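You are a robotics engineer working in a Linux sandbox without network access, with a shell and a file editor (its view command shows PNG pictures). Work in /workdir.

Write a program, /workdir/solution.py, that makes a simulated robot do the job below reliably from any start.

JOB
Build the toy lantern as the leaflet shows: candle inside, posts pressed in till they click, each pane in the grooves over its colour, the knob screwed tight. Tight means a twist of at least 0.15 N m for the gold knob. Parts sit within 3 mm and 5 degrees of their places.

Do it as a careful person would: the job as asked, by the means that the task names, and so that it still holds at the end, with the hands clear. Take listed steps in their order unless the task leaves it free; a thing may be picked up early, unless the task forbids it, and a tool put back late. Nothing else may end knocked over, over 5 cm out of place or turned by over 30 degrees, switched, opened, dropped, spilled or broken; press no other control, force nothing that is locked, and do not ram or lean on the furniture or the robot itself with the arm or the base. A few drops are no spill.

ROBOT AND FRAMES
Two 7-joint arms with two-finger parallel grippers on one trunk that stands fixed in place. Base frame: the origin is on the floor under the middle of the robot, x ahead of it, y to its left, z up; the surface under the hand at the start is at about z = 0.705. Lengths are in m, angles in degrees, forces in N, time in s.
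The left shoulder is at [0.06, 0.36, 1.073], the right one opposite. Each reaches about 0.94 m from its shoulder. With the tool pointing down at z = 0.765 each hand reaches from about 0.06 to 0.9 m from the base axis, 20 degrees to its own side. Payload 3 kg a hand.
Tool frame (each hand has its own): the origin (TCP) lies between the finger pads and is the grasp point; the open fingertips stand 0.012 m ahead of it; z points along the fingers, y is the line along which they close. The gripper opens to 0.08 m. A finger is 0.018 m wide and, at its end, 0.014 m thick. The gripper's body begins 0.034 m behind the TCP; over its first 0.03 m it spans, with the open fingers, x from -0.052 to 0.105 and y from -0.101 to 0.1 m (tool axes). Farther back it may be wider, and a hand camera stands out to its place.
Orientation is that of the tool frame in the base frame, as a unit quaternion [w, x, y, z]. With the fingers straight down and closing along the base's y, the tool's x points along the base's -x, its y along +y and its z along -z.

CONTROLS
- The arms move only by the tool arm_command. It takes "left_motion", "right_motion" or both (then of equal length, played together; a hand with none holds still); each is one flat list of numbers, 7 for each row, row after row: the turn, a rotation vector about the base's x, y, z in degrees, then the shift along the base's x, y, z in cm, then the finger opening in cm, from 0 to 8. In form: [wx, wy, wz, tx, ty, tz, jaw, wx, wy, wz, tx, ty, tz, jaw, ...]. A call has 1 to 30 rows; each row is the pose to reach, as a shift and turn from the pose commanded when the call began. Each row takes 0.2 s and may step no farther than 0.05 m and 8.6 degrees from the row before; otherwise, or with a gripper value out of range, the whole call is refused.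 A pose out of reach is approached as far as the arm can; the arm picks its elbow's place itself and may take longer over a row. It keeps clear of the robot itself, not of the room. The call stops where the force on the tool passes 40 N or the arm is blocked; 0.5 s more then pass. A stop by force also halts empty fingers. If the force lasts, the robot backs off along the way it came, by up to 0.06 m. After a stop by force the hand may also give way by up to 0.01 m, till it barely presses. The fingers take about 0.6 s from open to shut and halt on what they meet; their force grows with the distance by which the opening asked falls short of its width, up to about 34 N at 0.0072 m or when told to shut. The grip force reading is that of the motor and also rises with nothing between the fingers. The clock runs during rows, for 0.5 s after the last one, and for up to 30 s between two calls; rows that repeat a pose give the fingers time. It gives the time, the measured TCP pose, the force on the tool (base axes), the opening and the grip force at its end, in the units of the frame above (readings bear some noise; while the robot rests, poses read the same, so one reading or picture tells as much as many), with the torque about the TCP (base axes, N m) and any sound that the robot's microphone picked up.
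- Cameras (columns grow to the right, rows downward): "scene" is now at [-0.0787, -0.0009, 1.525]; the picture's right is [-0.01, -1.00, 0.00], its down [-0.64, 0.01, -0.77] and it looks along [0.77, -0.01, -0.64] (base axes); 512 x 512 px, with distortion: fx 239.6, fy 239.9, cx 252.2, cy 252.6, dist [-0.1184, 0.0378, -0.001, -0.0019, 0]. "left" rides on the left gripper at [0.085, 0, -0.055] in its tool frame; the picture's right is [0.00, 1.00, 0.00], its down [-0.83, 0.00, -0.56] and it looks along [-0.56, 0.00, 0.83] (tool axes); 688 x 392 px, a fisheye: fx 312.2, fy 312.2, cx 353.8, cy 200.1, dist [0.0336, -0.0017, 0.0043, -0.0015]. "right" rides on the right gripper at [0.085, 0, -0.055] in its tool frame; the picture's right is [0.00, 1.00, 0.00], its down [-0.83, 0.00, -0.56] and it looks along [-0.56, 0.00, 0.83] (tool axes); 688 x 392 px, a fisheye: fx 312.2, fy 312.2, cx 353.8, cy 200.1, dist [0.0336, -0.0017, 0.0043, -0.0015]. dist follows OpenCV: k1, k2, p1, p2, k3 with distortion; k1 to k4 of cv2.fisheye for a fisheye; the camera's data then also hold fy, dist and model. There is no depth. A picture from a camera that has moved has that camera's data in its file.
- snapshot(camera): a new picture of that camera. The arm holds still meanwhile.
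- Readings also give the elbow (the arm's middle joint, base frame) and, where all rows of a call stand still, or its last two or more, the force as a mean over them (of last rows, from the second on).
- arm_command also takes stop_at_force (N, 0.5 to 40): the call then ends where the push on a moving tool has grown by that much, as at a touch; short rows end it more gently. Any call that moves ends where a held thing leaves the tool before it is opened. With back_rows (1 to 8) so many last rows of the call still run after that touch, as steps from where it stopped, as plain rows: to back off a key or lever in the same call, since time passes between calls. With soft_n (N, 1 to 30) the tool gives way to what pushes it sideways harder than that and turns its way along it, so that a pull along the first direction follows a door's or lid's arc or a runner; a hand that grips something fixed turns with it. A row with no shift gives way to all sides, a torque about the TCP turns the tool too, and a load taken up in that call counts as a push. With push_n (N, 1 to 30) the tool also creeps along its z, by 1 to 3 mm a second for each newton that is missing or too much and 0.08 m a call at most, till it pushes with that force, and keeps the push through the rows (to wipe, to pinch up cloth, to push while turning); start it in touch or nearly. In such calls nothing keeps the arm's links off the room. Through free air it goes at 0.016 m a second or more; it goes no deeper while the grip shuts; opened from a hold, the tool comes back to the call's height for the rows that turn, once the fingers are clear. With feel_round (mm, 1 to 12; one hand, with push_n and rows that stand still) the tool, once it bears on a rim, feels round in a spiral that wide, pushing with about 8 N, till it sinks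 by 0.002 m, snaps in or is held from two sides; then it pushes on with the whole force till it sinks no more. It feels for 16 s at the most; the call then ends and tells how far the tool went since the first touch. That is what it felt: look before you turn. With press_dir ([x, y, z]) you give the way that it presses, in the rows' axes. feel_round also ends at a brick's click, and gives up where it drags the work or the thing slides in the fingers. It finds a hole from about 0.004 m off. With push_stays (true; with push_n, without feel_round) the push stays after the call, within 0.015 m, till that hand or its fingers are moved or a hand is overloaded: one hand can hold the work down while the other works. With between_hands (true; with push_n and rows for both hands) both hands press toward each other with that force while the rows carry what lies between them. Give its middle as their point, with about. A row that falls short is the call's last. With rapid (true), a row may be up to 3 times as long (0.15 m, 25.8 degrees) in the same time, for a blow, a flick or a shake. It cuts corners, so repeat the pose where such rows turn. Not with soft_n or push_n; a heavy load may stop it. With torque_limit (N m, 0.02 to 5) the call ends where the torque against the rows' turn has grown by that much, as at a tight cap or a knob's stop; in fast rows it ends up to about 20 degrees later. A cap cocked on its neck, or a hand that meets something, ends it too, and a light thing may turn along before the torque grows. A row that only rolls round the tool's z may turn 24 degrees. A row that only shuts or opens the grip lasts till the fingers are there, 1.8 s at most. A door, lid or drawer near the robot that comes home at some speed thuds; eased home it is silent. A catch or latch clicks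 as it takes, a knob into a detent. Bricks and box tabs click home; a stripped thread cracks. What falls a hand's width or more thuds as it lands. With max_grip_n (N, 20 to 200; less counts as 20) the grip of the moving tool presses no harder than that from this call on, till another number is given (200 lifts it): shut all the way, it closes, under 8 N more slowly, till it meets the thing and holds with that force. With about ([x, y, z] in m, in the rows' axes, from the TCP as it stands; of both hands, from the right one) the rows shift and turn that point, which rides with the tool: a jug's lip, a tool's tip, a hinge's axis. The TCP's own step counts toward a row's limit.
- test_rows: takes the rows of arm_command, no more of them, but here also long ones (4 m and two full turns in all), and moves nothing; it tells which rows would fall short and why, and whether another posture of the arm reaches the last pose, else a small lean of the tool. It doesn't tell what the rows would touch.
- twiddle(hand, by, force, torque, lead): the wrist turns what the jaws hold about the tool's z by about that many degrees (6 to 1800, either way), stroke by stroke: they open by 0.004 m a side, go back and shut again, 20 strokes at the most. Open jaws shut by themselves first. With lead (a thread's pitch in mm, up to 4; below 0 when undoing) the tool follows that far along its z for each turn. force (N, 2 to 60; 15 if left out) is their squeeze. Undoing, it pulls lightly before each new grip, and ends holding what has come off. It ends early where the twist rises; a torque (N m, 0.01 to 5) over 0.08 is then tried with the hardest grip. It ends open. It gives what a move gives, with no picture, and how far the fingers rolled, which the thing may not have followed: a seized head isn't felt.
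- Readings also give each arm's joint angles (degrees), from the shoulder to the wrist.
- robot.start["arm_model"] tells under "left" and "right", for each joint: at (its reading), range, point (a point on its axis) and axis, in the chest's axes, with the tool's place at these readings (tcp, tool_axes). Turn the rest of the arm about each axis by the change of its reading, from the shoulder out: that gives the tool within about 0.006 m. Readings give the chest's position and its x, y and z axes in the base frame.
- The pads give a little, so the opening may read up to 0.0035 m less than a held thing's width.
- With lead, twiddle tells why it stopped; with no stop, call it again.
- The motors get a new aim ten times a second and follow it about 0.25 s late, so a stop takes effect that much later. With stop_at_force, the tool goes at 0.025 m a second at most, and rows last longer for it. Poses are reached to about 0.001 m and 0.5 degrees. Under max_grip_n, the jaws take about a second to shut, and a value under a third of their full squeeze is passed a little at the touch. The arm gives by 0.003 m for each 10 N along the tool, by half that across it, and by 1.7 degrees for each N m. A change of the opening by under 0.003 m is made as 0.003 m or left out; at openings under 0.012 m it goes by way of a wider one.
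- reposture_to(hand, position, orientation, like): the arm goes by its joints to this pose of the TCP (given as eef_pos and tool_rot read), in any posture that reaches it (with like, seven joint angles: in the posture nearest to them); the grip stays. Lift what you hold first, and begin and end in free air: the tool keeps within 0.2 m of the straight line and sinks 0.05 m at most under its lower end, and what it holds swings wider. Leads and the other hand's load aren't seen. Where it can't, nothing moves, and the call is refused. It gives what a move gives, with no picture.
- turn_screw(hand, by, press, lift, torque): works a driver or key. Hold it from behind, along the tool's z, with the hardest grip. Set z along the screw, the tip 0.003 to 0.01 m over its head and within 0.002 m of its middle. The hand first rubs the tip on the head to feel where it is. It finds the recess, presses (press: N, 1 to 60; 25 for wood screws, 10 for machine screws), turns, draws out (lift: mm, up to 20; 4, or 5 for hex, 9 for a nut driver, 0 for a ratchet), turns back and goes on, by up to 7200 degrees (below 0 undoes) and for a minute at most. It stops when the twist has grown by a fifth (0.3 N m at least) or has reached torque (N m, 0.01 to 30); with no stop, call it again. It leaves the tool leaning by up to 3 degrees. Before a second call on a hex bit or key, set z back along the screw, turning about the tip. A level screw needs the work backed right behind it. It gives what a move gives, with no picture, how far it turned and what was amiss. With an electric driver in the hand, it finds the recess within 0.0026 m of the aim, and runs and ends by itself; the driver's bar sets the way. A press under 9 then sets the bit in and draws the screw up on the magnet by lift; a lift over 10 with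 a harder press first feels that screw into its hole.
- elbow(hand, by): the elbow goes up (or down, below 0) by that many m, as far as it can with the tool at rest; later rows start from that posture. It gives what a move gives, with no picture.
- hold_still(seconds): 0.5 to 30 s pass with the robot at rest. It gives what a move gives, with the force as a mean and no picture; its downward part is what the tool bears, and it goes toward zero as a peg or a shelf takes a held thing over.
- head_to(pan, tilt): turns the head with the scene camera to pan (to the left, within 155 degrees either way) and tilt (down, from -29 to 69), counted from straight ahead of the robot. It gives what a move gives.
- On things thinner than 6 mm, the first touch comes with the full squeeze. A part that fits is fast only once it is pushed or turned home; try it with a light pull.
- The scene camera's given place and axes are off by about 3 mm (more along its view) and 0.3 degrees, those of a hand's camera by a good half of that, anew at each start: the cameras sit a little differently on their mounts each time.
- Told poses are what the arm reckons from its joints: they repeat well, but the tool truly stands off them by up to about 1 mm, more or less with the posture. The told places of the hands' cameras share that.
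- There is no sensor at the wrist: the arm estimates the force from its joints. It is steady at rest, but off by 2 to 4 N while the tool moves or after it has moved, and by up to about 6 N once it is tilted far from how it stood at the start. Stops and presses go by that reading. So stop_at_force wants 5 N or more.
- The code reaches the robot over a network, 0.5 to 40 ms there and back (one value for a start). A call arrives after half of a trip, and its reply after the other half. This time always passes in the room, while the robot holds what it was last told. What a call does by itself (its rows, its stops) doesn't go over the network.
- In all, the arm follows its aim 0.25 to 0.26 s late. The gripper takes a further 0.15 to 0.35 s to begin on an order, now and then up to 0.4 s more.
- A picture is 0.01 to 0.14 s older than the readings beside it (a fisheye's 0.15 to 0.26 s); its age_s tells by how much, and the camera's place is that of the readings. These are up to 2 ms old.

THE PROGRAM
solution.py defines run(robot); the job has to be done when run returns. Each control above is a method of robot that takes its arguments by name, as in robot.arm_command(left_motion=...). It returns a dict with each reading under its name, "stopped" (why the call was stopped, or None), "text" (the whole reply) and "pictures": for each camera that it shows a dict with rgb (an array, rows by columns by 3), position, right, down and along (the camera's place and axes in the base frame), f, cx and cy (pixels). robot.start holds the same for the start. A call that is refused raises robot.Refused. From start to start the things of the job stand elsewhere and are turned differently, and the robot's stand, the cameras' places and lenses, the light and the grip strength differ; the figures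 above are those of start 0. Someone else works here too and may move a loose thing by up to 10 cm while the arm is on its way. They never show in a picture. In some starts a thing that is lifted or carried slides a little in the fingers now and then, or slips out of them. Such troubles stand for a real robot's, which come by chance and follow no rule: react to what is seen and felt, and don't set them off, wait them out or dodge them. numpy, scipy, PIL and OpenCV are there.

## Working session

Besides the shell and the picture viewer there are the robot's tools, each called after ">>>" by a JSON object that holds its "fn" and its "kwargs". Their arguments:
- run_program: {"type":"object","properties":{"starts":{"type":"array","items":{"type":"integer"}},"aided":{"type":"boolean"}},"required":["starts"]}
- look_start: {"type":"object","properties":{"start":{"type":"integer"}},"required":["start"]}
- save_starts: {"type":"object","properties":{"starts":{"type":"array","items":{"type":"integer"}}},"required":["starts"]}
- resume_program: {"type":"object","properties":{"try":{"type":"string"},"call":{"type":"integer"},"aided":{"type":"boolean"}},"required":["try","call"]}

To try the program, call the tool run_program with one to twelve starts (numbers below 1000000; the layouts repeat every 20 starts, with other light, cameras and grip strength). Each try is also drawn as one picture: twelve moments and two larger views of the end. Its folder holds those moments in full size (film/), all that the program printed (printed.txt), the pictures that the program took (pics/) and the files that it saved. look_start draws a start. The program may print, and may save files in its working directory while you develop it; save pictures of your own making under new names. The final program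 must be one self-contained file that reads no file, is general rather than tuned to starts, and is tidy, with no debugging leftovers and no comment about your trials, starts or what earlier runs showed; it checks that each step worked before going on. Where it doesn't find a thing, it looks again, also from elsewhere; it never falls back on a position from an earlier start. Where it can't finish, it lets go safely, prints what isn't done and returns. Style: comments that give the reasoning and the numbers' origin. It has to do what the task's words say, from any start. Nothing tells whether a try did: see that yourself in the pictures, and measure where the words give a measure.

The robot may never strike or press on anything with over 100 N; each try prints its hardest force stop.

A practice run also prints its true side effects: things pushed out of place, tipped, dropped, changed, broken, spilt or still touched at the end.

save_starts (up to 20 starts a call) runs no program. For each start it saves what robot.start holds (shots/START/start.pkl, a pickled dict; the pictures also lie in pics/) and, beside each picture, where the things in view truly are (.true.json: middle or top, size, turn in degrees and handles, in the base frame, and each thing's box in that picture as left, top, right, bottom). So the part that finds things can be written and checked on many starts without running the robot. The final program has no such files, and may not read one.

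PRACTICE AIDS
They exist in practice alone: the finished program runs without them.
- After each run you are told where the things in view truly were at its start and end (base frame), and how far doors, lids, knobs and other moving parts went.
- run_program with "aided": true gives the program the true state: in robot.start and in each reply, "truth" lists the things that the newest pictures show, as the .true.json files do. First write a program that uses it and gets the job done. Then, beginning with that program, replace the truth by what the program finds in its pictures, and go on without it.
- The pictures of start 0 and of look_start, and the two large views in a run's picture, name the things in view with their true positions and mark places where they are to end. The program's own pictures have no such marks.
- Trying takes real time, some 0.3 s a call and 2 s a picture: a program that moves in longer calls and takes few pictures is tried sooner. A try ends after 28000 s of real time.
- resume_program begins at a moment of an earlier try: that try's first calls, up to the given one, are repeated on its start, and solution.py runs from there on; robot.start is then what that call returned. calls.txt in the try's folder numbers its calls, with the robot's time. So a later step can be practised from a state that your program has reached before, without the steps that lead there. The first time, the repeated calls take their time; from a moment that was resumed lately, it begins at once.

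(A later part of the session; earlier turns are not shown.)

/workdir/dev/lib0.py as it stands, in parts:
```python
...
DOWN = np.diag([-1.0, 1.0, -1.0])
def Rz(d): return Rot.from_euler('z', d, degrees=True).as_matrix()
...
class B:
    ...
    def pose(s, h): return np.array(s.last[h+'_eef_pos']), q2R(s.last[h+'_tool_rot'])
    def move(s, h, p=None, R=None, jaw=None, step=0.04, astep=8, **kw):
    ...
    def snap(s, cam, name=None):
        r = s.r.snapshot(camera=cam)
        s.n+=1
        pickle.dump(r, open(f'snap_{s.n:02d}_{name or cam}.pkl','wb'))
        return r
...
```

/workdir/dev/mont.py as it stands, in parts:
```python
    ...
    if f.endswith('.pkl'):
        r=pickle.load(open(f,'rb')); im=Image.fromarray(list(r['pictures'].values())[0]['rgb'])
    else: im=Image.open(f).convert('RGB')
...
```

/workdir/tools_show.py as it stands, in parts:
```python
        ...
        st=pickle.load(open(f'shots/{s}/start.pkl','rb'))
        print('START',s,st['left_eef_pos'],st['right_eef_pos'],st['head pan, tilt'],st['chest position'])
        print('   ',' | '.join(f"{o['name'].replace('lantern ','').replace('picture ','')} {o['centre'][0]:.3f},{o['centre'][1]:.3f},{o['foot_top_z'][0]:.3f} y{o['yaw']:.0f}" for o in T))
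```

View /workdir/pics/a.png

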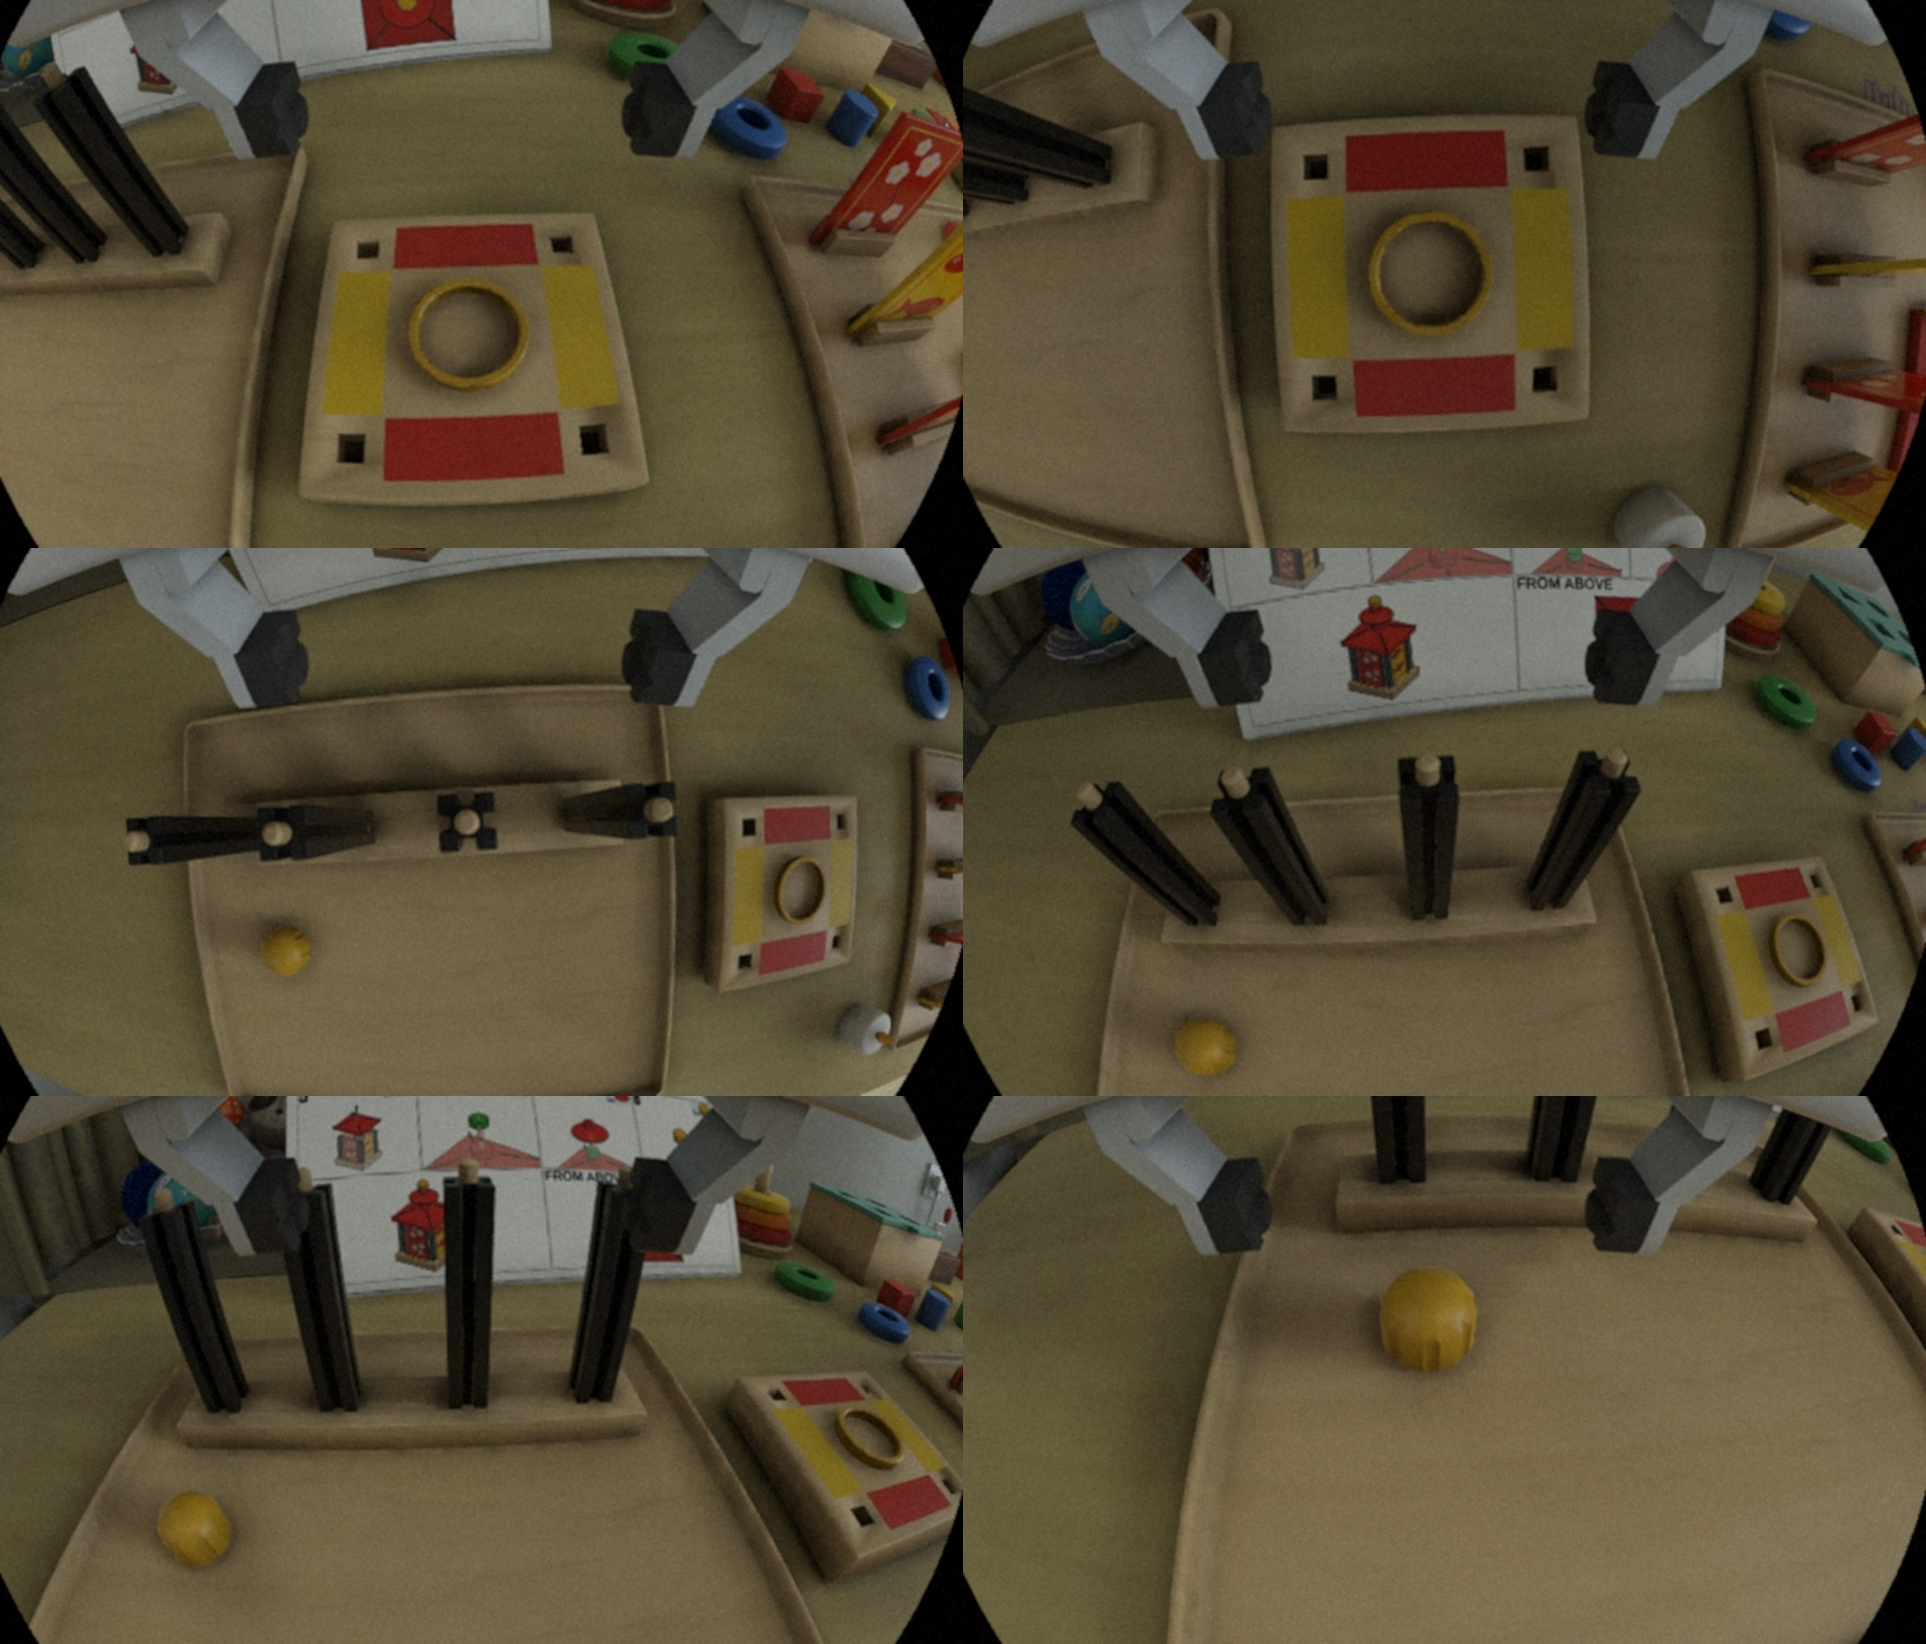

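View /workdir/pics/b.png

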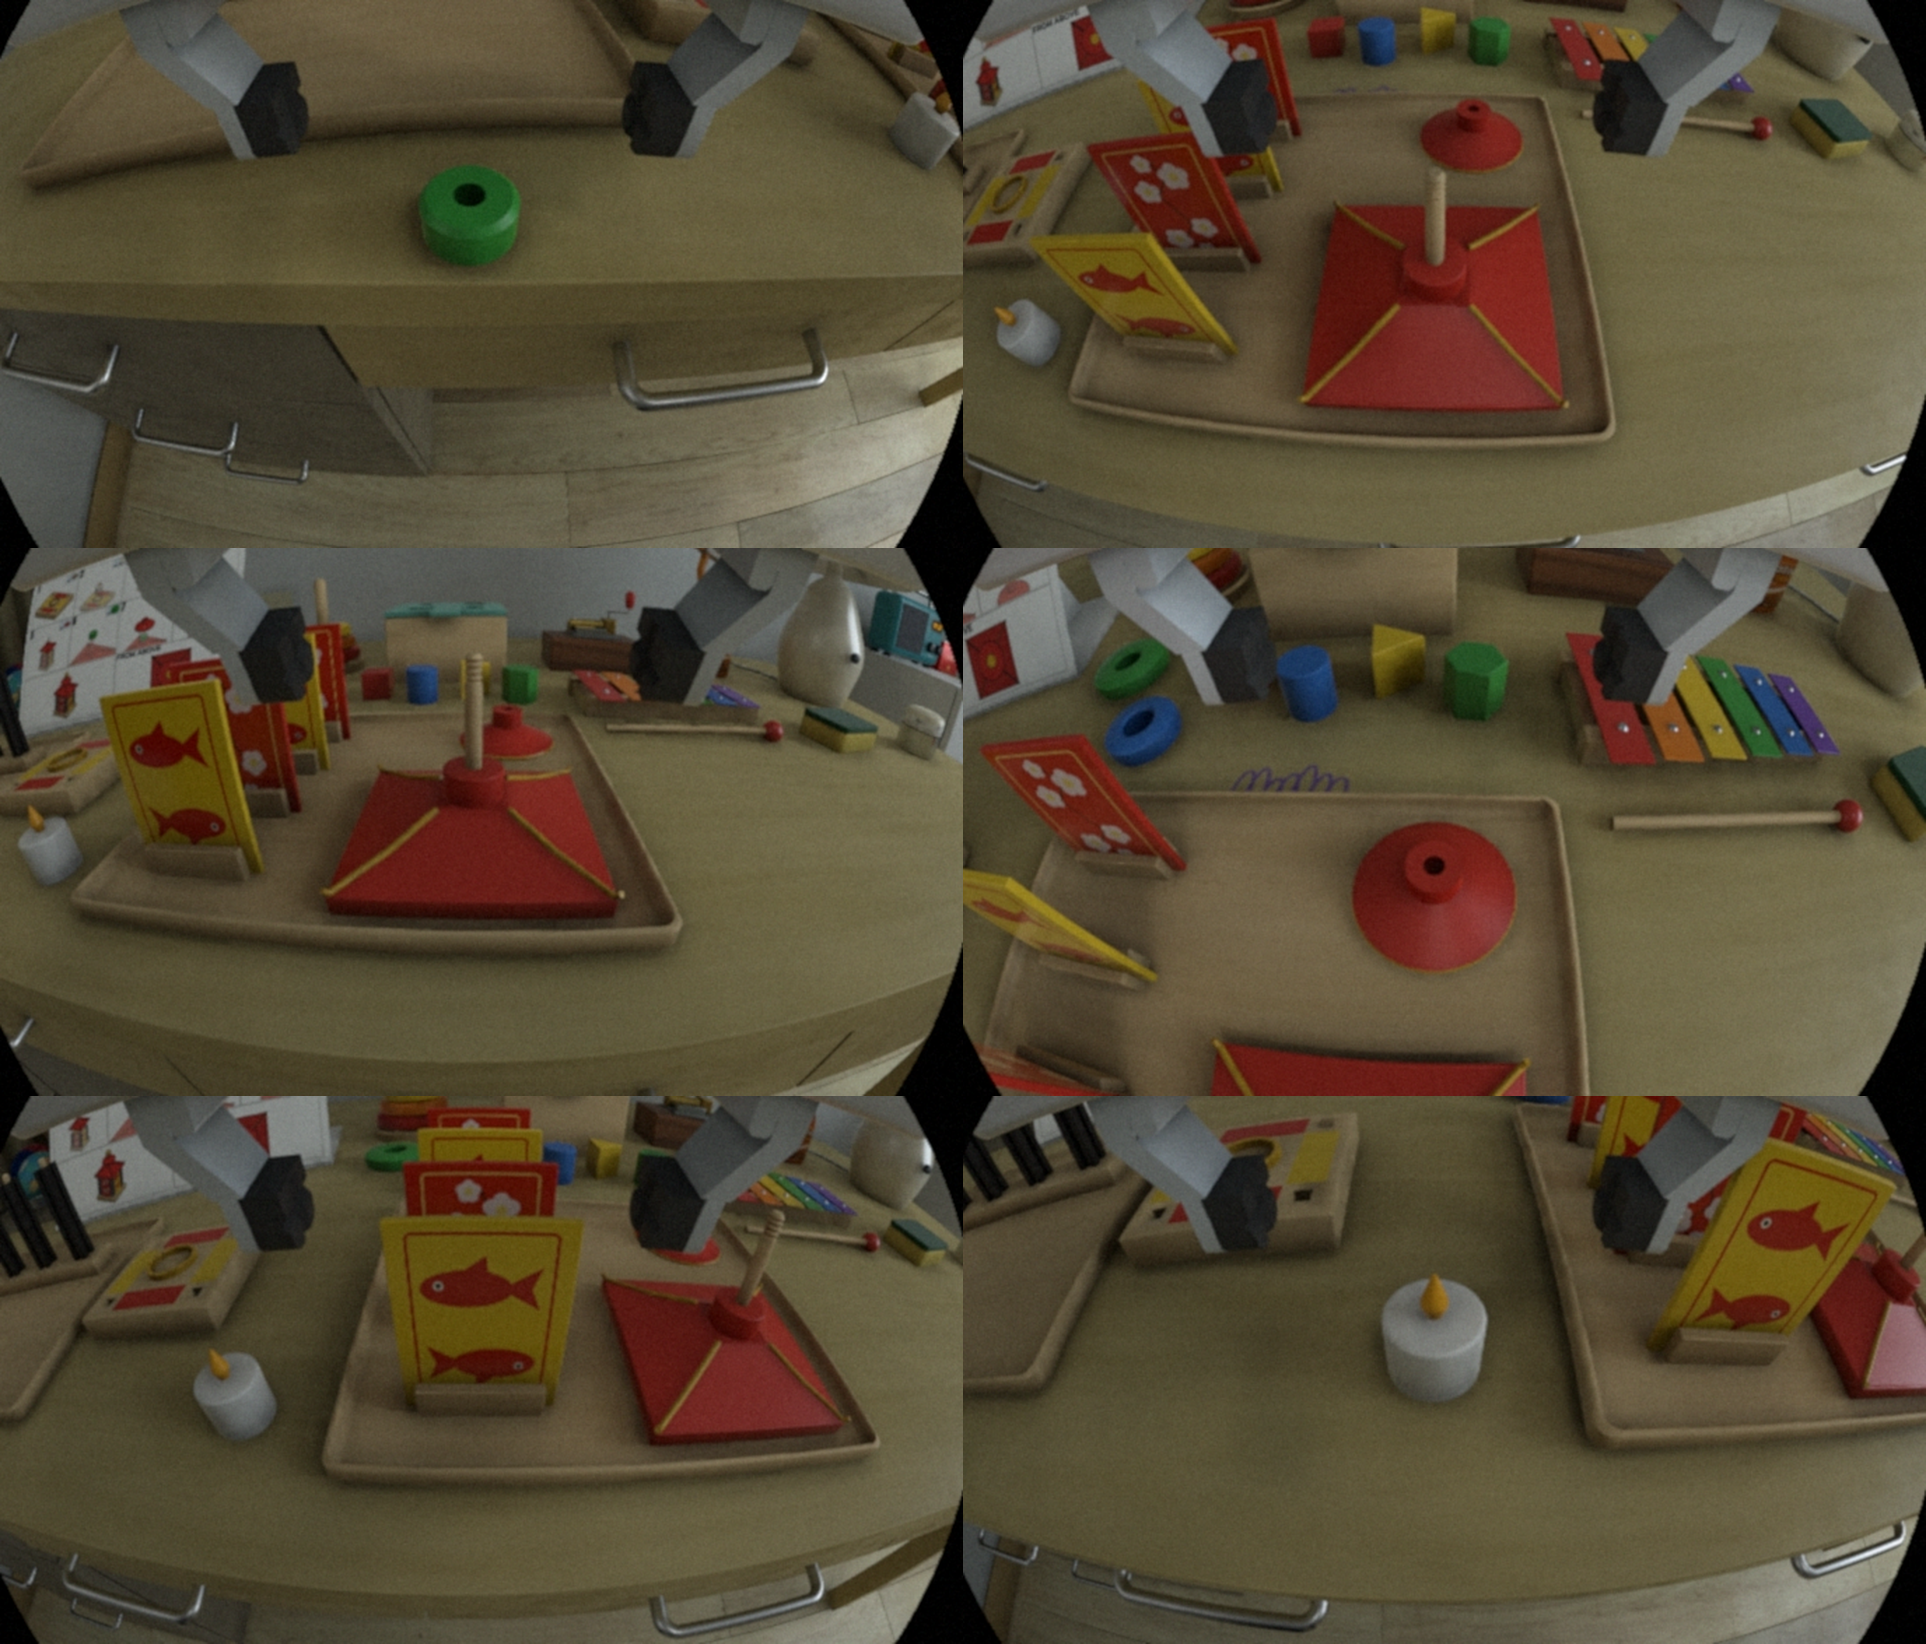

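```bash
cd /workdir; head -1 runs/003_start2/printed.txt | cut -c1-700; cat > dev/cam.py <<'E'
import numpy as np, cv2, pickle, json
from PIL import Image
class Cam:
    def __init__(s,p):
        s.rgb=p['rgb']; s.o=np.array(p['position'],float)
        R=np.array([p['right'],p['down'],p['along']],float).T
        u,_,vt=np.linalg.svd(R); s.R=u@vt
        s.f=np.array([p['f'],p['fy']]); s.c=np.array([p['cx'],p['cy']]); s.k=np.array(p['dist']); s.model=p['model']
    def proj(s,P):
        q=(np.asarray(P,float)-s.o)@s.R
        if s.model=='fisheye':
            r=np.hypot(q[...,0],q[...,1])+1e-12; t=np.arctan2(r,q[...,2]); t2=t*t
            d=t*(1+t2*(s.k[0]+t2*(s.k[1]+t2*(s.k[2]+t2*s.k[3]))))
            return q[...,:2]*(d/r)[...,None]*s.f+s.c
        x=q[...,0]/q[...,2]; y=q[...,1]/q[...,2]; r2=x*x+y*y; k=s.k
        g=1+r2*(k[0]+r2*(k[1]+r2*k[4]))
        return np.stack([x*g+2*k[2]*x*y+k[3]*(r2+2*x*x), y*g+k[2]*(r2+2*y*y)+2*k[3]*x*y],-1)*s.f+s.c
    def ray(s,uv):
        m=(np.asarray(uv,float)-s.c)/s.f; d=np.hypot(m[...,0],m[...,1])+1e-12; t=d.copy()
        for _ in range(8):
            t2=t*t; t=d/(1+t2*(s.k[0]+t2*(s.k[1]+t2*(s.k[2]+t2*s.k[3]))))
        q=np.concatenate([m*(np.sin(t)/d)[...,None],np.cos(t)[...,None]],-1)
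        return q@s.R.T
    def plane(s,O,A,B,ra,rb,res):
        a=np.arange(ra[0],ra[1]+1e-9,res); b=np.arange(rb[0],rb[1]+1e-9,res)
        P=np.array(O)+a[None,:,None]*np.array(A)+b[:,None,None]*np.array(B)
        uv=s.proj(P).astype(np.float32)
        return cv2.remap(s.rgb,uv[...,0],uv[...,1],cv2.INTER_CUBIC)
def load(f):
    if f.endswith('.pkl'):
        return Cam(list(pickle.load(open(f,'rb'))['pictures'].values())[0])
    p=json.load(open(f[:-4]+'.json')); p['rgb']=np.array(Image.open(f).convert('RGB')); return Cam(p)
def grid(im,ra,rb,res,step=0.01,gain=1.8):
    im=np.clip(im.astype(float)*gain,0,255).astype(np.uint8).copy(); ov=im.copy()
    for v in np.arange(np.ceil(ra[0]/step-1e-6)*step,ra[1],step):
        x=int(round((v-ra[0])/res)); cv2.line(ov,(x,0),(x,im.shape[0]),(0,255,255),1); cv2.putText(im,f'{v*1000:.0f}',(x+1,10),0,0.35,(255,255,255))
    for v in np.arange(np.ceil(rb[0]/step-1e-6)*step,rb[1],step):
        y=int(round((v-rb[0])/res)); cv2.line(ov,(0,y),(im.shape[1],y),(0,255,255),1); cv2.putText(im,f'{v*1000:.0f}',(0,y-1),0,0.35,(255,255,255))
    return cv2.addWeighted(im,0.75,ov,0.25,0)
def save(f,ims,cols=2):
    h=max(i.shape[0] for i in ims); w=max(i.shape[1] for i in ims)
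    o=np.zeros((h*((len(ims)+cols-1)//cols),w*cols,3),np.uint8)
    for n,i in enumerate(ims): o[h*(n//cols):h*(n//cols)+i.shape[0],w*(n%cols):w*(n%cols)+i.shape[1]]=i
    Image.fromarray(o).save(f)
E
cat > dev/t1.py <<'E'
import sys; sys.path.insert(0,'dev')
from cam import *
D='runs/003_start2/'
def ax(y): y=np.radians(y); return np.array([np.cos(y),np.sin(y),0]),np.array([-np.sin(y),np.cos(y),0])
A,B=ax(92)
ims=[]
r=(-0.07,0.07)
for f in ['snap_08_base.pkl','snap_07_base.pkl']:
    c=load(D+f); ims.append(grid(c.plane([0.573,-0.07,0.727],A,B,r,r,0.0002),r,r,0.0002))
A,B=ax(-86)
r=(-0.014,0.014)
c=load(D+'snap_09_post.pkl'); ims.append(grid(c.plane([0.617,0.142,0.827],A,B,r,r,0.00004),r,r,0.00004,0.002,3.5))
c=load(D+'snap_11_post.pkl'); ims.append(grid(c.plane([0.617-0.009,0.142,0.845],A,[0,0,-1],(-0.07,0.07),(0,0.14),0.0002),(-0.07,0.07),(0,0.14),0.0002,0.01,3))
save('pics/a.png',ims)
E
python3 dev/t1.py
```

```text
[{'name': 'lantern base', 'centre': [0.573, -0.07, 0.72], 'size': [0.12, 0.12, 0.03], 'yaw': 92.0, 'tilt': 0, 'foot_top_z': [0.705, 0.735]}, {'name': 'toy candle', 'centre': [0.449, -0.179, 0.729], 'size': [0.036, 0.036, 0.048], 'yaw': 127.0, 'tilt': 0, 'foot_top_z': [0.705, 0.753]}, {'name': 'red picture pane', 'centre': [0.634, -0.308, 0.759], 'size': [0.073, 0.004, 0.098], 'yaw': -91.0, 'tilt': 2, 'foot_top_z': [0.71, 0.808]}, {'name': 'yellow picture pane', 'centre': [0.574, -0.307, 0.759], 'size': [0.073, 0.004, 0.098], 'yaw': -91.0, 'tilt': 2, 'foot_top_z': [0.71, 0.808]}, {'name': 'yellow picture pane', 'centre': [0.454, -0.304, 0.759], 'size': [0.073, 0.004, 0.098], 'yaw': -91.0, 'ti
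```

View /workdir/pics/a.png

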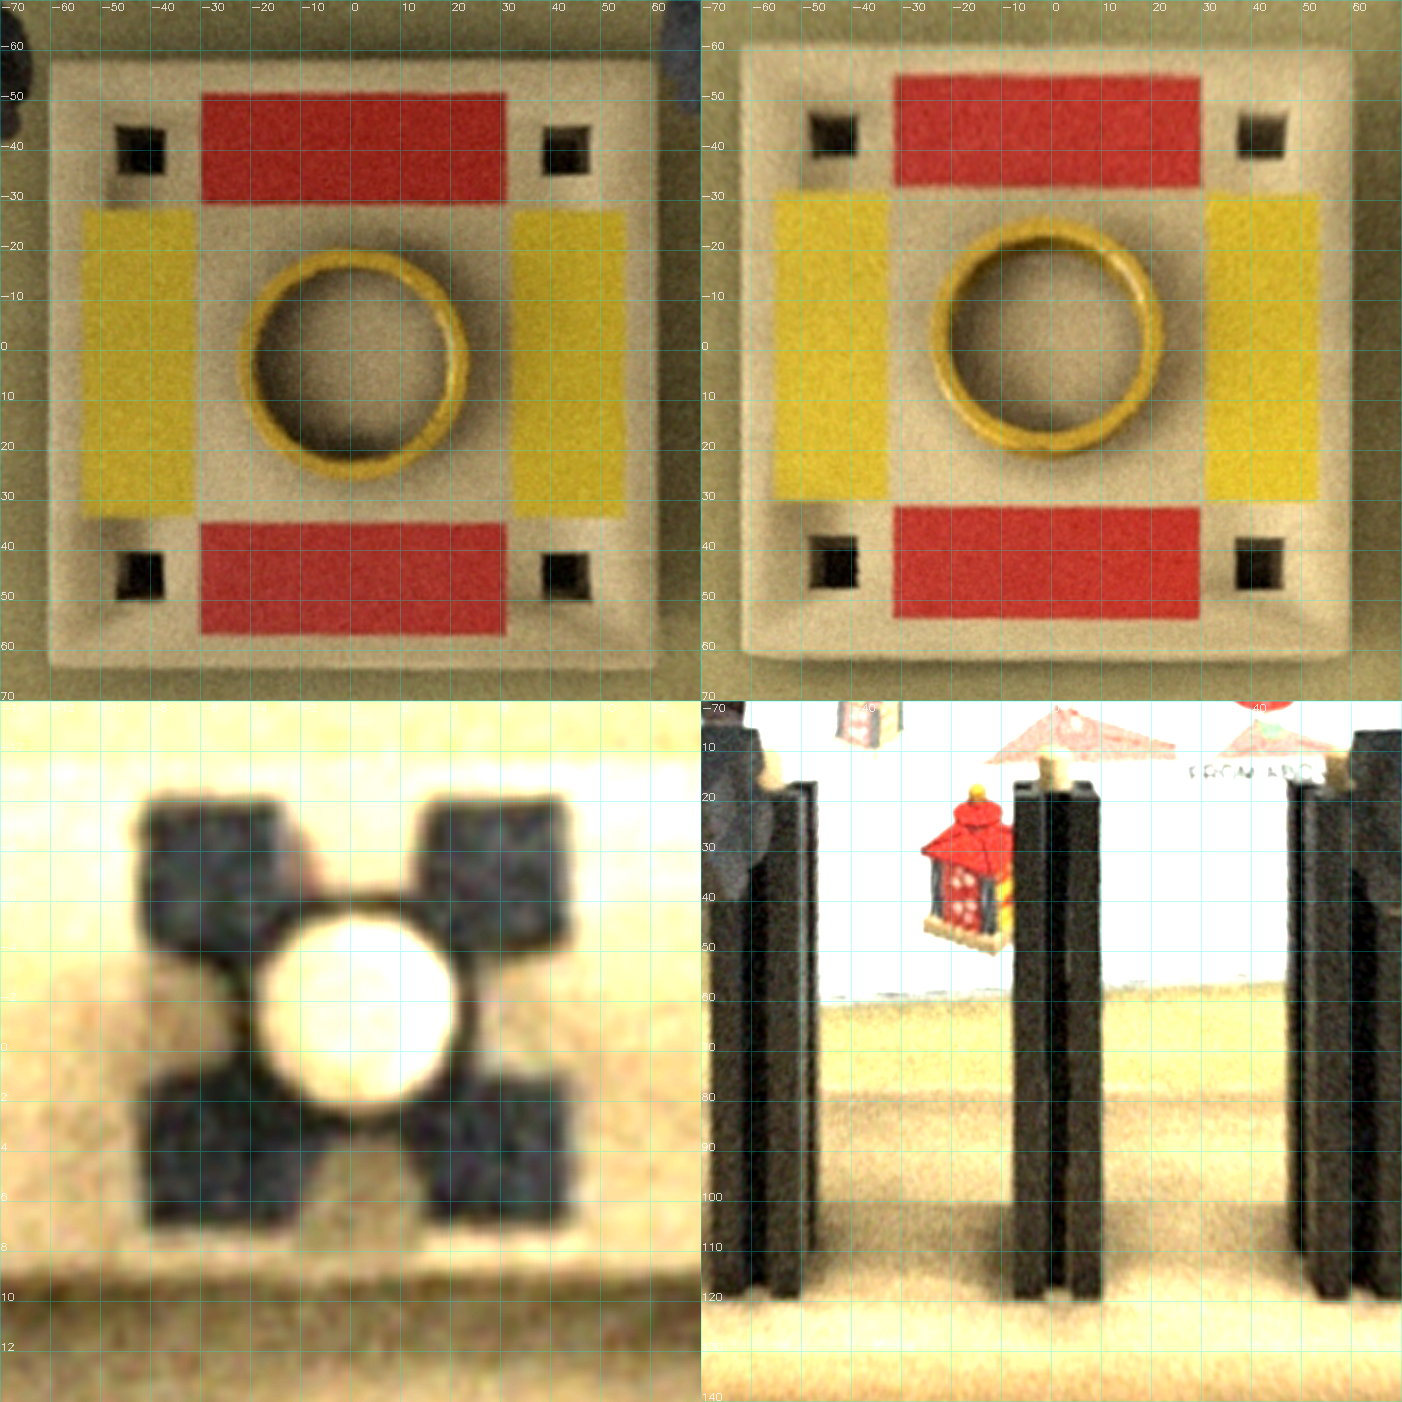

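```bash
cd /workdir; cat dev/lib0.py > solution.py; cat >> solution.py <<'E'
def rel(b,h,d,w=(0,0,0),n=1,hold=0,**kw):
    rows=[]
    for i in range(1,n+1): rows+=[x*i/n for x in w]+[x*100*i/n for x in d]+[min(8,b.jaw[h]*100)]
    rows+=rows[-7:]*hold
    b.last=b.r.arm_command(**{h+'_motion':[float(x) for x in rows]},**kw)
    p,R=b.pose(h)
    return p,Rot.from_matrix(R@DOWN.T).as_rotvec(degrees=True)
def run(robot):
    b=B(robot)
    T={o['name']:o for o in robot.start['truth']}
    c=np.array(T['lantern base']['centre'])
    b.move('right',[0.45,-0.45,1.05],DOWN)
    h='left'
    b.move(h,[c[0],c[1],1.0],DOWN)
    b.move(h,[c[0],c[1],0.88],DOWN)
    p0,_=b.pose(h); cum=np.zeros(3)
    for d in [(0,0,0),(0.0003,0,0),(0.0003,0,0),(0.0003,0,0),(0.001,0,0),(-0.0005,0,0),(-0.0005,0,0),(-0.0005,0,0),(0,0.0005,0),(0,0.0005,0),(0,-0.0005,0),(0,-0.0005,0),(0,-0.002,0),(0,0,-0.002),(0,0,-0.005),(0,0,-0.02),(0,0,0),(0,0,0.027),(0.02,0,0),(-0.02,0,0),(0,0.02,0),(0,-0.02,0)]:
        p,w=rel(b,h,d,n=2); cum+=d
        print('step',np.array(d)*1000,'err',np.round((p-p0-cum)*1000,1),'rot',np.round(w,2),'F',b.last[h+'_ft_force'],b.last[h+'_torque'])
    for h in ['left','right']:
        for yaw,dx,dy,z in [(0,0,0,0.87),(45,0,0,0.87),(90,0,0,0.87),(0,0,0,0.87),(-45,0,0,0.87),(-90,0,0,0.87),(0,0.03,0.04,0.87),(0,-0.03,-0.04,0.87),(0,0.0,0,0.83),(0,0,0,0.95)]:
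            b.move(h,[c[0]+dx,c[1]+dy,z],Rz(yaw)@DOWN)
            print(b.last[h+'_joint angles'])
            r=b.snap(h,'cal'+h)
        b.move(h,[0.45,0.45 if h=='left' else -0.45,1.05],DOWN)
        if h=='left': b.move('right',[c[0],c[1],1.0],DOWN)
E
```

```text
(no output)
```

>>> {"fn": "run_program", "kwargs": {"starts": [2,5], "aided": true}}

```text
start 2: the program ran to its end; ended at 70 s after 68 calls; force stops 0; side effects: none; picture: runs/004_start2/film.png
truly, at the start (base frame, m): lantern base middle [0.573, -0.07, 0.72], turned 92.0 degrees; toy candle middle [0.449, -0.179, 0.729], turned 127.0 degrees; red picture pane middle [0.634, -0.308, 0.759], turned -91.0 degrees; yellow picture pane middle [0.574, -0.307, 0.759], turned -91.0 degrees; yellow picture pane middle [0.454, -0.304, 0.759], turned -91.0 degrees; red picture pane middle [0.514, -0.305, 0.759], turned -91.0 degrees; square lantern roof middle [0.484, -0.447, 0.758], turned -91.0 degrees; green lantern bead middle [0.379, 0.085, 0.713], turned -78.0 degrees; round lantern roof middle [0.623, -0.475, 0.724], turned 40.0 degrees; lantern post middle [0.61, 0.261, 0.774], turned -86.0 degrees; lantern post middle [0.613, 0.202, 0.774], turned -86.0 degrees; lantern post middle [0.617, 0.142, 0.774], turned -86.0 degrees; lantern post middle [0.621, 0.082, 0.774], turned -86.0 degrees; gold knob middle [0.539, 0.251, 0.721], turned -130.0 degrees; tray of lantern posts middle [0.555, 0.168, 0.715], turned -86.0 degrees; lantern leaflet middle [0.883, 0.089, 0.838], turned -80.0 degrees
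truly, at the end (base frame, m): lantern base middle [0.573, -0.07, 0.72], turned 92.0 degrees; toy candle middle [0.449, -0.179, 0.729], turned 127.0 degrees; red picture pane middle [0.634, -0.308, 0.759], turned -91.0 degrees; yellow picture pane middle [0.574, -0.307, 0.759], turned -91.0 degrees; yellow picture pane middle [0.454, -0.304, 0.759], turned -91.0 degrees; red picture pane middle [0.514, -0.305, 0.759], turned -91.0 degrees; square lantern roof middle [0.484, -0.447, 0.758], turned -91.0 degrees; green lantern bead middle [0.379, 0.085, 0.713], turned -78.0 degrees; round lantern roof middle [0.623, -0.475, 0.724], turned 40.0 degrees; lantern post middle [0.61, 0.261, 0.774], turned -86.0 degrees; lantern post middle [0.613, 0.202, 0.774], turned -86.0 degrees; lantern post middle [0.617, 0.142, 0.774], turned -86.0 degrees; lantern post middle [0.621, 0.082, 0.774], turned -86.0 degrees; gold knob middle [0.539, 0.251, 0.721], turned -130.0 degrees; tray of lantern panes middle [0.541, -0.386, 0.716], turned -91.0 degrees
truly, parts that move: left birch drawer slides from 0 (shut) to 304 (open) mm: 0 at the start, 0 to 0 on the way, 0 at the end
 [0.5734, -0.0702, 0.8695] F [-1.3, 0.1, -0.3] w 0.0799 None []
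[36.7, 35.1, 3.7, 98.9, -3.1, 46.2, -3.1]
left to [ 0.573 -0.07   0.87 ] got [0.5728, -0.0708, 0.8692] F [-0.6, 0.7, 0.4] w 0.0799 None []
[30.7, 35.5, 10.5, 99.1, -8.3, 46.1, -44.5]
left to [ 0.603 -0.03   0.87 ] got [0.6026, -0.0299, 0.8708] F [-0.4, -0.4, -0.7] w 0.0799 None []
[40.9, 34.8, -5.8, 99.5, 4.4, 46.0, 33.0]
left to [ 0.543 -0.11   0.87 ] got [0.5431, -0.1095, 0.8697] F [-0.2, 1.0, 0.0] w 0.0799 None []
[48.0, 35.7, -4.2, 98.0, 3.0, 46.6, 42.2]
left to [ 0.573 -0.07   0.83 ] got [0.5734, -0.07, 0.8298] F [-0.6, -0.9, -0.2] w 0.0799 None []
[43.7, 39.1, -4.2, 98.9, 4.3, 42.2, 37.4]
left to [ 0.573 -0.07   0.95 ] got [0.5729, -0.0702, 0.951] F [-0.7, 0.9, 0.0] w 0.0799 None []
[44.1, 27.9, -4.6, 97.7, 2.4, 54.4, 38.3]
left to [0.45 0.45 1.05] got [0.4497, 0.4502, 1.049] F [-0.6, 0.4, -0.4] w 0.0799 None []
right to [ 0.573 -0.07   1.   ] got [0.573, -0.07, 1.0002] F [0.2, -0.9, -1.1] w 0.0799 None []
right to [ 0.573 -0.07   0.87 ] got [0.5734, -0.0696, 0.871] F [1.1, 0.0, 1.7] w 0.0799 None []
[17.1, 23.9, 12.5, 118.8, -8.0, 37.9, 34.6]
right to [ 0.573 -0.07   0.87 ] got [0.5727, -0.0703, 0.8693] F [1.1, 0.6, -0.6] w 0.0799 None []
[9.8, 24.9, 19.9, 118.7, -13.3, 38.5, -6.7]
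right to [ 0.573 -0.07   0.87 ] got [0.5726, -0.0703, 0.8701] F [0.0, 0.6, 0.4] w 0.0799 None []
[2.4, 26.2, 27.4, 118.5, -19.0, 39.3, -47.6]
right to [ 0.573 -0.07   0.87 ] got [0.5733, -0.0699, 0.8702] F [0.7, 1.0, 0.1] w 0.0799 None []
[17.9, 23.9, 11.6, 118.9, -7.4, 37.7, 34.5]
right to [ 0.573 -0.07   0.87 ] got [0.5728, -0.0701, 0.8699] F [-0.8, 0.9, 1.8] w 0.0799 None []
[26.0, 23.5, 3.6, 118.9, -2.7, 37.8, 76.3]
right to [ 0.573 -0.07   0.87 ] got [0.5733, -0.0704, 0.8701] F [-0.3, 2.4, 0.5] w 0.0799 None []
[33.5, 23.4, -4.1, 119.1, 2.8, 37.3, 117.6]
right to [ 0.603 -0.03   0.87 ] got [0.603, -0.0301, 0.8696] F [0.4, 1.6, 1.0] w 0.0799 None []
[20.5, 30.4, 11.5, 107.9, -8.5, 42.6, 36.3]
right to [ 0.543 -0.11   0.87 ] got [0.5424, -0.1104, 0.8703] F [1.0, 0.1, -0.5] w 0.0799 None []
[15.3, 17.7, 11.8, 128.9, -6.1, 33.8, 31.4]
right to [ 0.573 -0.07   0.83 ] got [0.5735, -0.0693, 0.83] F [-0.8, -0.1, -0.4] w 0.0799 None []
[19.3, 28.7, 10.1, 118.2, -9.2, 33.8, 36.2]
right to [ 0.573 -0.07   0.95 ] got [0.5726, -0.0698, 0.9497] F [1.5, -1.2, -1.9] w 0.0799 None []
[17.2, 15.5, 12.8, 117.5, -4.5, 47.4, 32.4]
right to [ 0.45 -0.45  1.05] got [0.4497, -0.4502, 1.0502] F [0.8, 1.0, -0.9] w 0.0799 None []

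start 5: the program ran to its end; ended at 71 s after 68 calls; force stops 0; side effects: none; picture: runs/004_start5/film.png
truly, at the start (base frame, m): lantern base middle [0.568, -0.129, 0.72], turned -128.0 degrees; toy candle middle [0.39, 0.248, 0.729], turned -144.0 degrees; red picture pane middle [0.632, -0.31, 0.759], turned -90.0 degrees; yellow picture pane middle [0.572, -0.31, 0.759], turned -90.0 degrees; yellow picture pane middle [0.452, -0.31, 0.759], turned -90.0 degrees; red picture pane middle [0.512, -0.31, 0.759], turned -90.0 degrees; square lantern roof middle [0.484, -0.452, 0.758], turned -90.0 degrees; green lantern bead middle [0.434, -0.062, 0.713], turned 51.0 degrees; round lantern roof middle [0.605, -0.415, 0.724], turned 98.0 degrees; lantern post middle [0.615, 0.261, 0.774], turned -91.0 degrees; lantern post middle [0.613, 0.201, 0.774], turned -91.0 degrees; lantern post middle [0.612, 0.141, 0.774], turned -91.0 degrees; lantern post middle [0.61, 0.081, 0.774], turned -91.0 degrees; gold knob middle [0.386, 0.133, 0.716], turned -147.0 degrees; tray of lantern panes middle [0.54, -0.39, 0.716], turned -90.0 degrees; tray of lantern posts middle [0.552, 0.172, 0.715], turned -91.0 degrees
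truly, at the end (base frame, m): lantern base middle [0.568, -0.129, 0.72], turned -128.0 degrees; toy candle middle [0.39, 0.248, 0.729], turned -144.0 degrees; red picture pane middle [0.632, -0.31, 0.759], turned -90.0 degrees; yellow picture pane middle [0.572, -0.31, 0.759], turned -90.0 degrees; yellow picture pane middle [0.452, -0.31, 0.759], turned -90.0 degrees; red picture pane middle [0.512, -0.31, 0.759], turned -90.0 degrees; square lantern roof middle [0.484, -0.452, 0.758], turned -90.0 degrees; green lantern bead middle [0.434, -0.062, 0.713], turned 51.0 degrees; round lantern roof middle [0.605, -0.415, 0.724], turned 98.0 degrees; lantern post middle [0.615, 0.261, 0.774], turned -91.0 degrees; lantern post middle [0.613, 0.201, 0.774], turned -91.0 degrees; lantern post middle [0.612, 0.141, 0.774], turned -91.0 degrees; lantern post middle [0.61, 0.081, 0.774], turned -91.0 degrees; gold knob middle [0.386, 0.133, 0.716], turned -147.0 degrees; tray of lantern panes middle [0.54, -0.39, 0.716], turned -90.0 degrees
truly, parts that move: left birch drawer slides from 0 (shut) to 304 (open) mm: 0 at the start, 0 to 0 on the way, 0 at the end
703] F [-0.7, -0.4, -0.4] w 0.0801 None []
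[49.9, 40.9, -7.1, 89.0, 5.7, 50.2, -4.0]
left to [ 0.568 -0.129  0.87 ] got [0.568, -0.128, 0.8698] F [0.9, -0.3, -0.1] w 0.0801 None []
[43.8, 40.8, 0.2, 88.8, -0.5, 50.6, -45.9]
left to [ 0.598 -0.089  0.87 ] got [0.5986, -0.0894, 0.8693] F [1.1, -1.6, -1.4] w 0.0801 None []
[53.8, 41.4, -16.9, 90.1, 14.4, 50.3, 32.2]
left to [ 0.538 -0.169  0.87 ] got [0.5373, -0.1692, 0.8704] F [1.7, 0.5, -0.1] w 0.0801 None []
[59.8, 43.3, -14.9, 86.1, 13.2, 52.5, 40.6]
left to [ 0.568 -0.129  0.83 ] got [0.5685, -0.1294, 0.8301] F [0.9, -0.2, -0.4] w 0.0801 None []
[55.8, 45.8, -14.5, 88.3, 14.2, 47.4, 35.8]
left to [ 0.568 -0.129  0.95 ] got [0.568, -0.1283, 0.9502] F [-0.6, -0.3, -1.3] w 0.0801 None []
[56.7, 35.4, -16.1, 87.0, 10.5, 59.2, 38.0]
left to [0.45 0.45 1.05] got [0.4507, 0.4485, 1.0497] F [0.9, -0.8, -1.1] w 0.0801 None []
right to [ 0.568 -0.129  1.   ] got [0.5684, -0.1305, 1.0004] F [-0.6, 0.4, 0.2] w 0.0801 None []
right to [ 0.568 -0.129  0.87 ] got [0.568, -0.1275, 0.8696] F [-0.2, -0.3, 0.3] w 0.0801 None []
[11.1, 19.9, 13.3, 125.6, -8.2, 35.2, 30.1]
right to [ 0.568 -0.129  0.87 ] got [0.5678, -0.129, 0.8706] F [-0.5, 0.3, 0.9] w 0.0801 None []
[3.7, 20.6, 20.5, 125.4, -12.1, 35.9, -12.3]
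right to [ 0.568 -0.129  0.87 ] got [0.5683, -0.1288, 0.8698] F [-0.7, -1.8, -0.7] w 0.0801 None []
[-3.4, 21.9, 27.5, 125.1, -17.1, 36.6, -53.4]
right to [ 0.568 -0.129  0.87 ] got [0.5684, -0.1294, 0.8699] F [-0.1, -0.4, 1.1] w 0.0801 None []
[11.8, 19.7, 12.4, 125.8, -7.1, 35.0, 29.7]
right to [ 0.568 -0.129  0.87 ] got [0.5679, -0.1289, 0.87] F [-1.3, 0.4, 0.7] w 0.0801 None []
[19.1, 19.3, 5.2, 125.7, -2.5, 35.2, 71.0]
right to [ 0.568 -0.129  0.87 ] got [0.5675, -0.1291, 0.8702] F [-0.7, 0.0, -0.4] w 0.0801 None []
[26.7, 19.2, -2.2, 125.7, 1.3, 35.2, 113.6]
right to [ 0.598 -0.089  0.87 ] got [0.5984, -0.0888, 0.8704] F [-0.5, 0.2, -0.1] w 0.0801 None []
[12.9, 26.0, 14.2, 115.7, -10.2, 39.4, 33.2]
right to [ 0.538 -0.169  0.87 ] got [0.5383, -0.1683, 0.8688] F [-0.9, 1.0, 1.5] w 0.0801 None []
[6.8, 14.3, 14.4, 134.6, -6.5, 31.5, 26.6]
right to [ 0.568 -0.129  0.83 ] got [0.5674, -0.1286, 0.8306] F [-1.0, -2.0, 0.4] w 0.0801 None []
[11.1, 25.0, 12.9, 125.0, -10.4, 31.5, 31.9]
right to [ 0.568 -0.129  0.95 ] got [0.5688, -0.1294, 0.95] F [-0.3, -0.4, -0.3] w 0.0801 None []
[8.6, 10.9, 16.0, 124.3, -4.0, 45.0, 27.0]
right to [ 0.45 -0.45  1.05] got [0.4488, -0.4503, 1.0501] F [-0.8, 0.5, 0.5] w 0.0801 None []
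```

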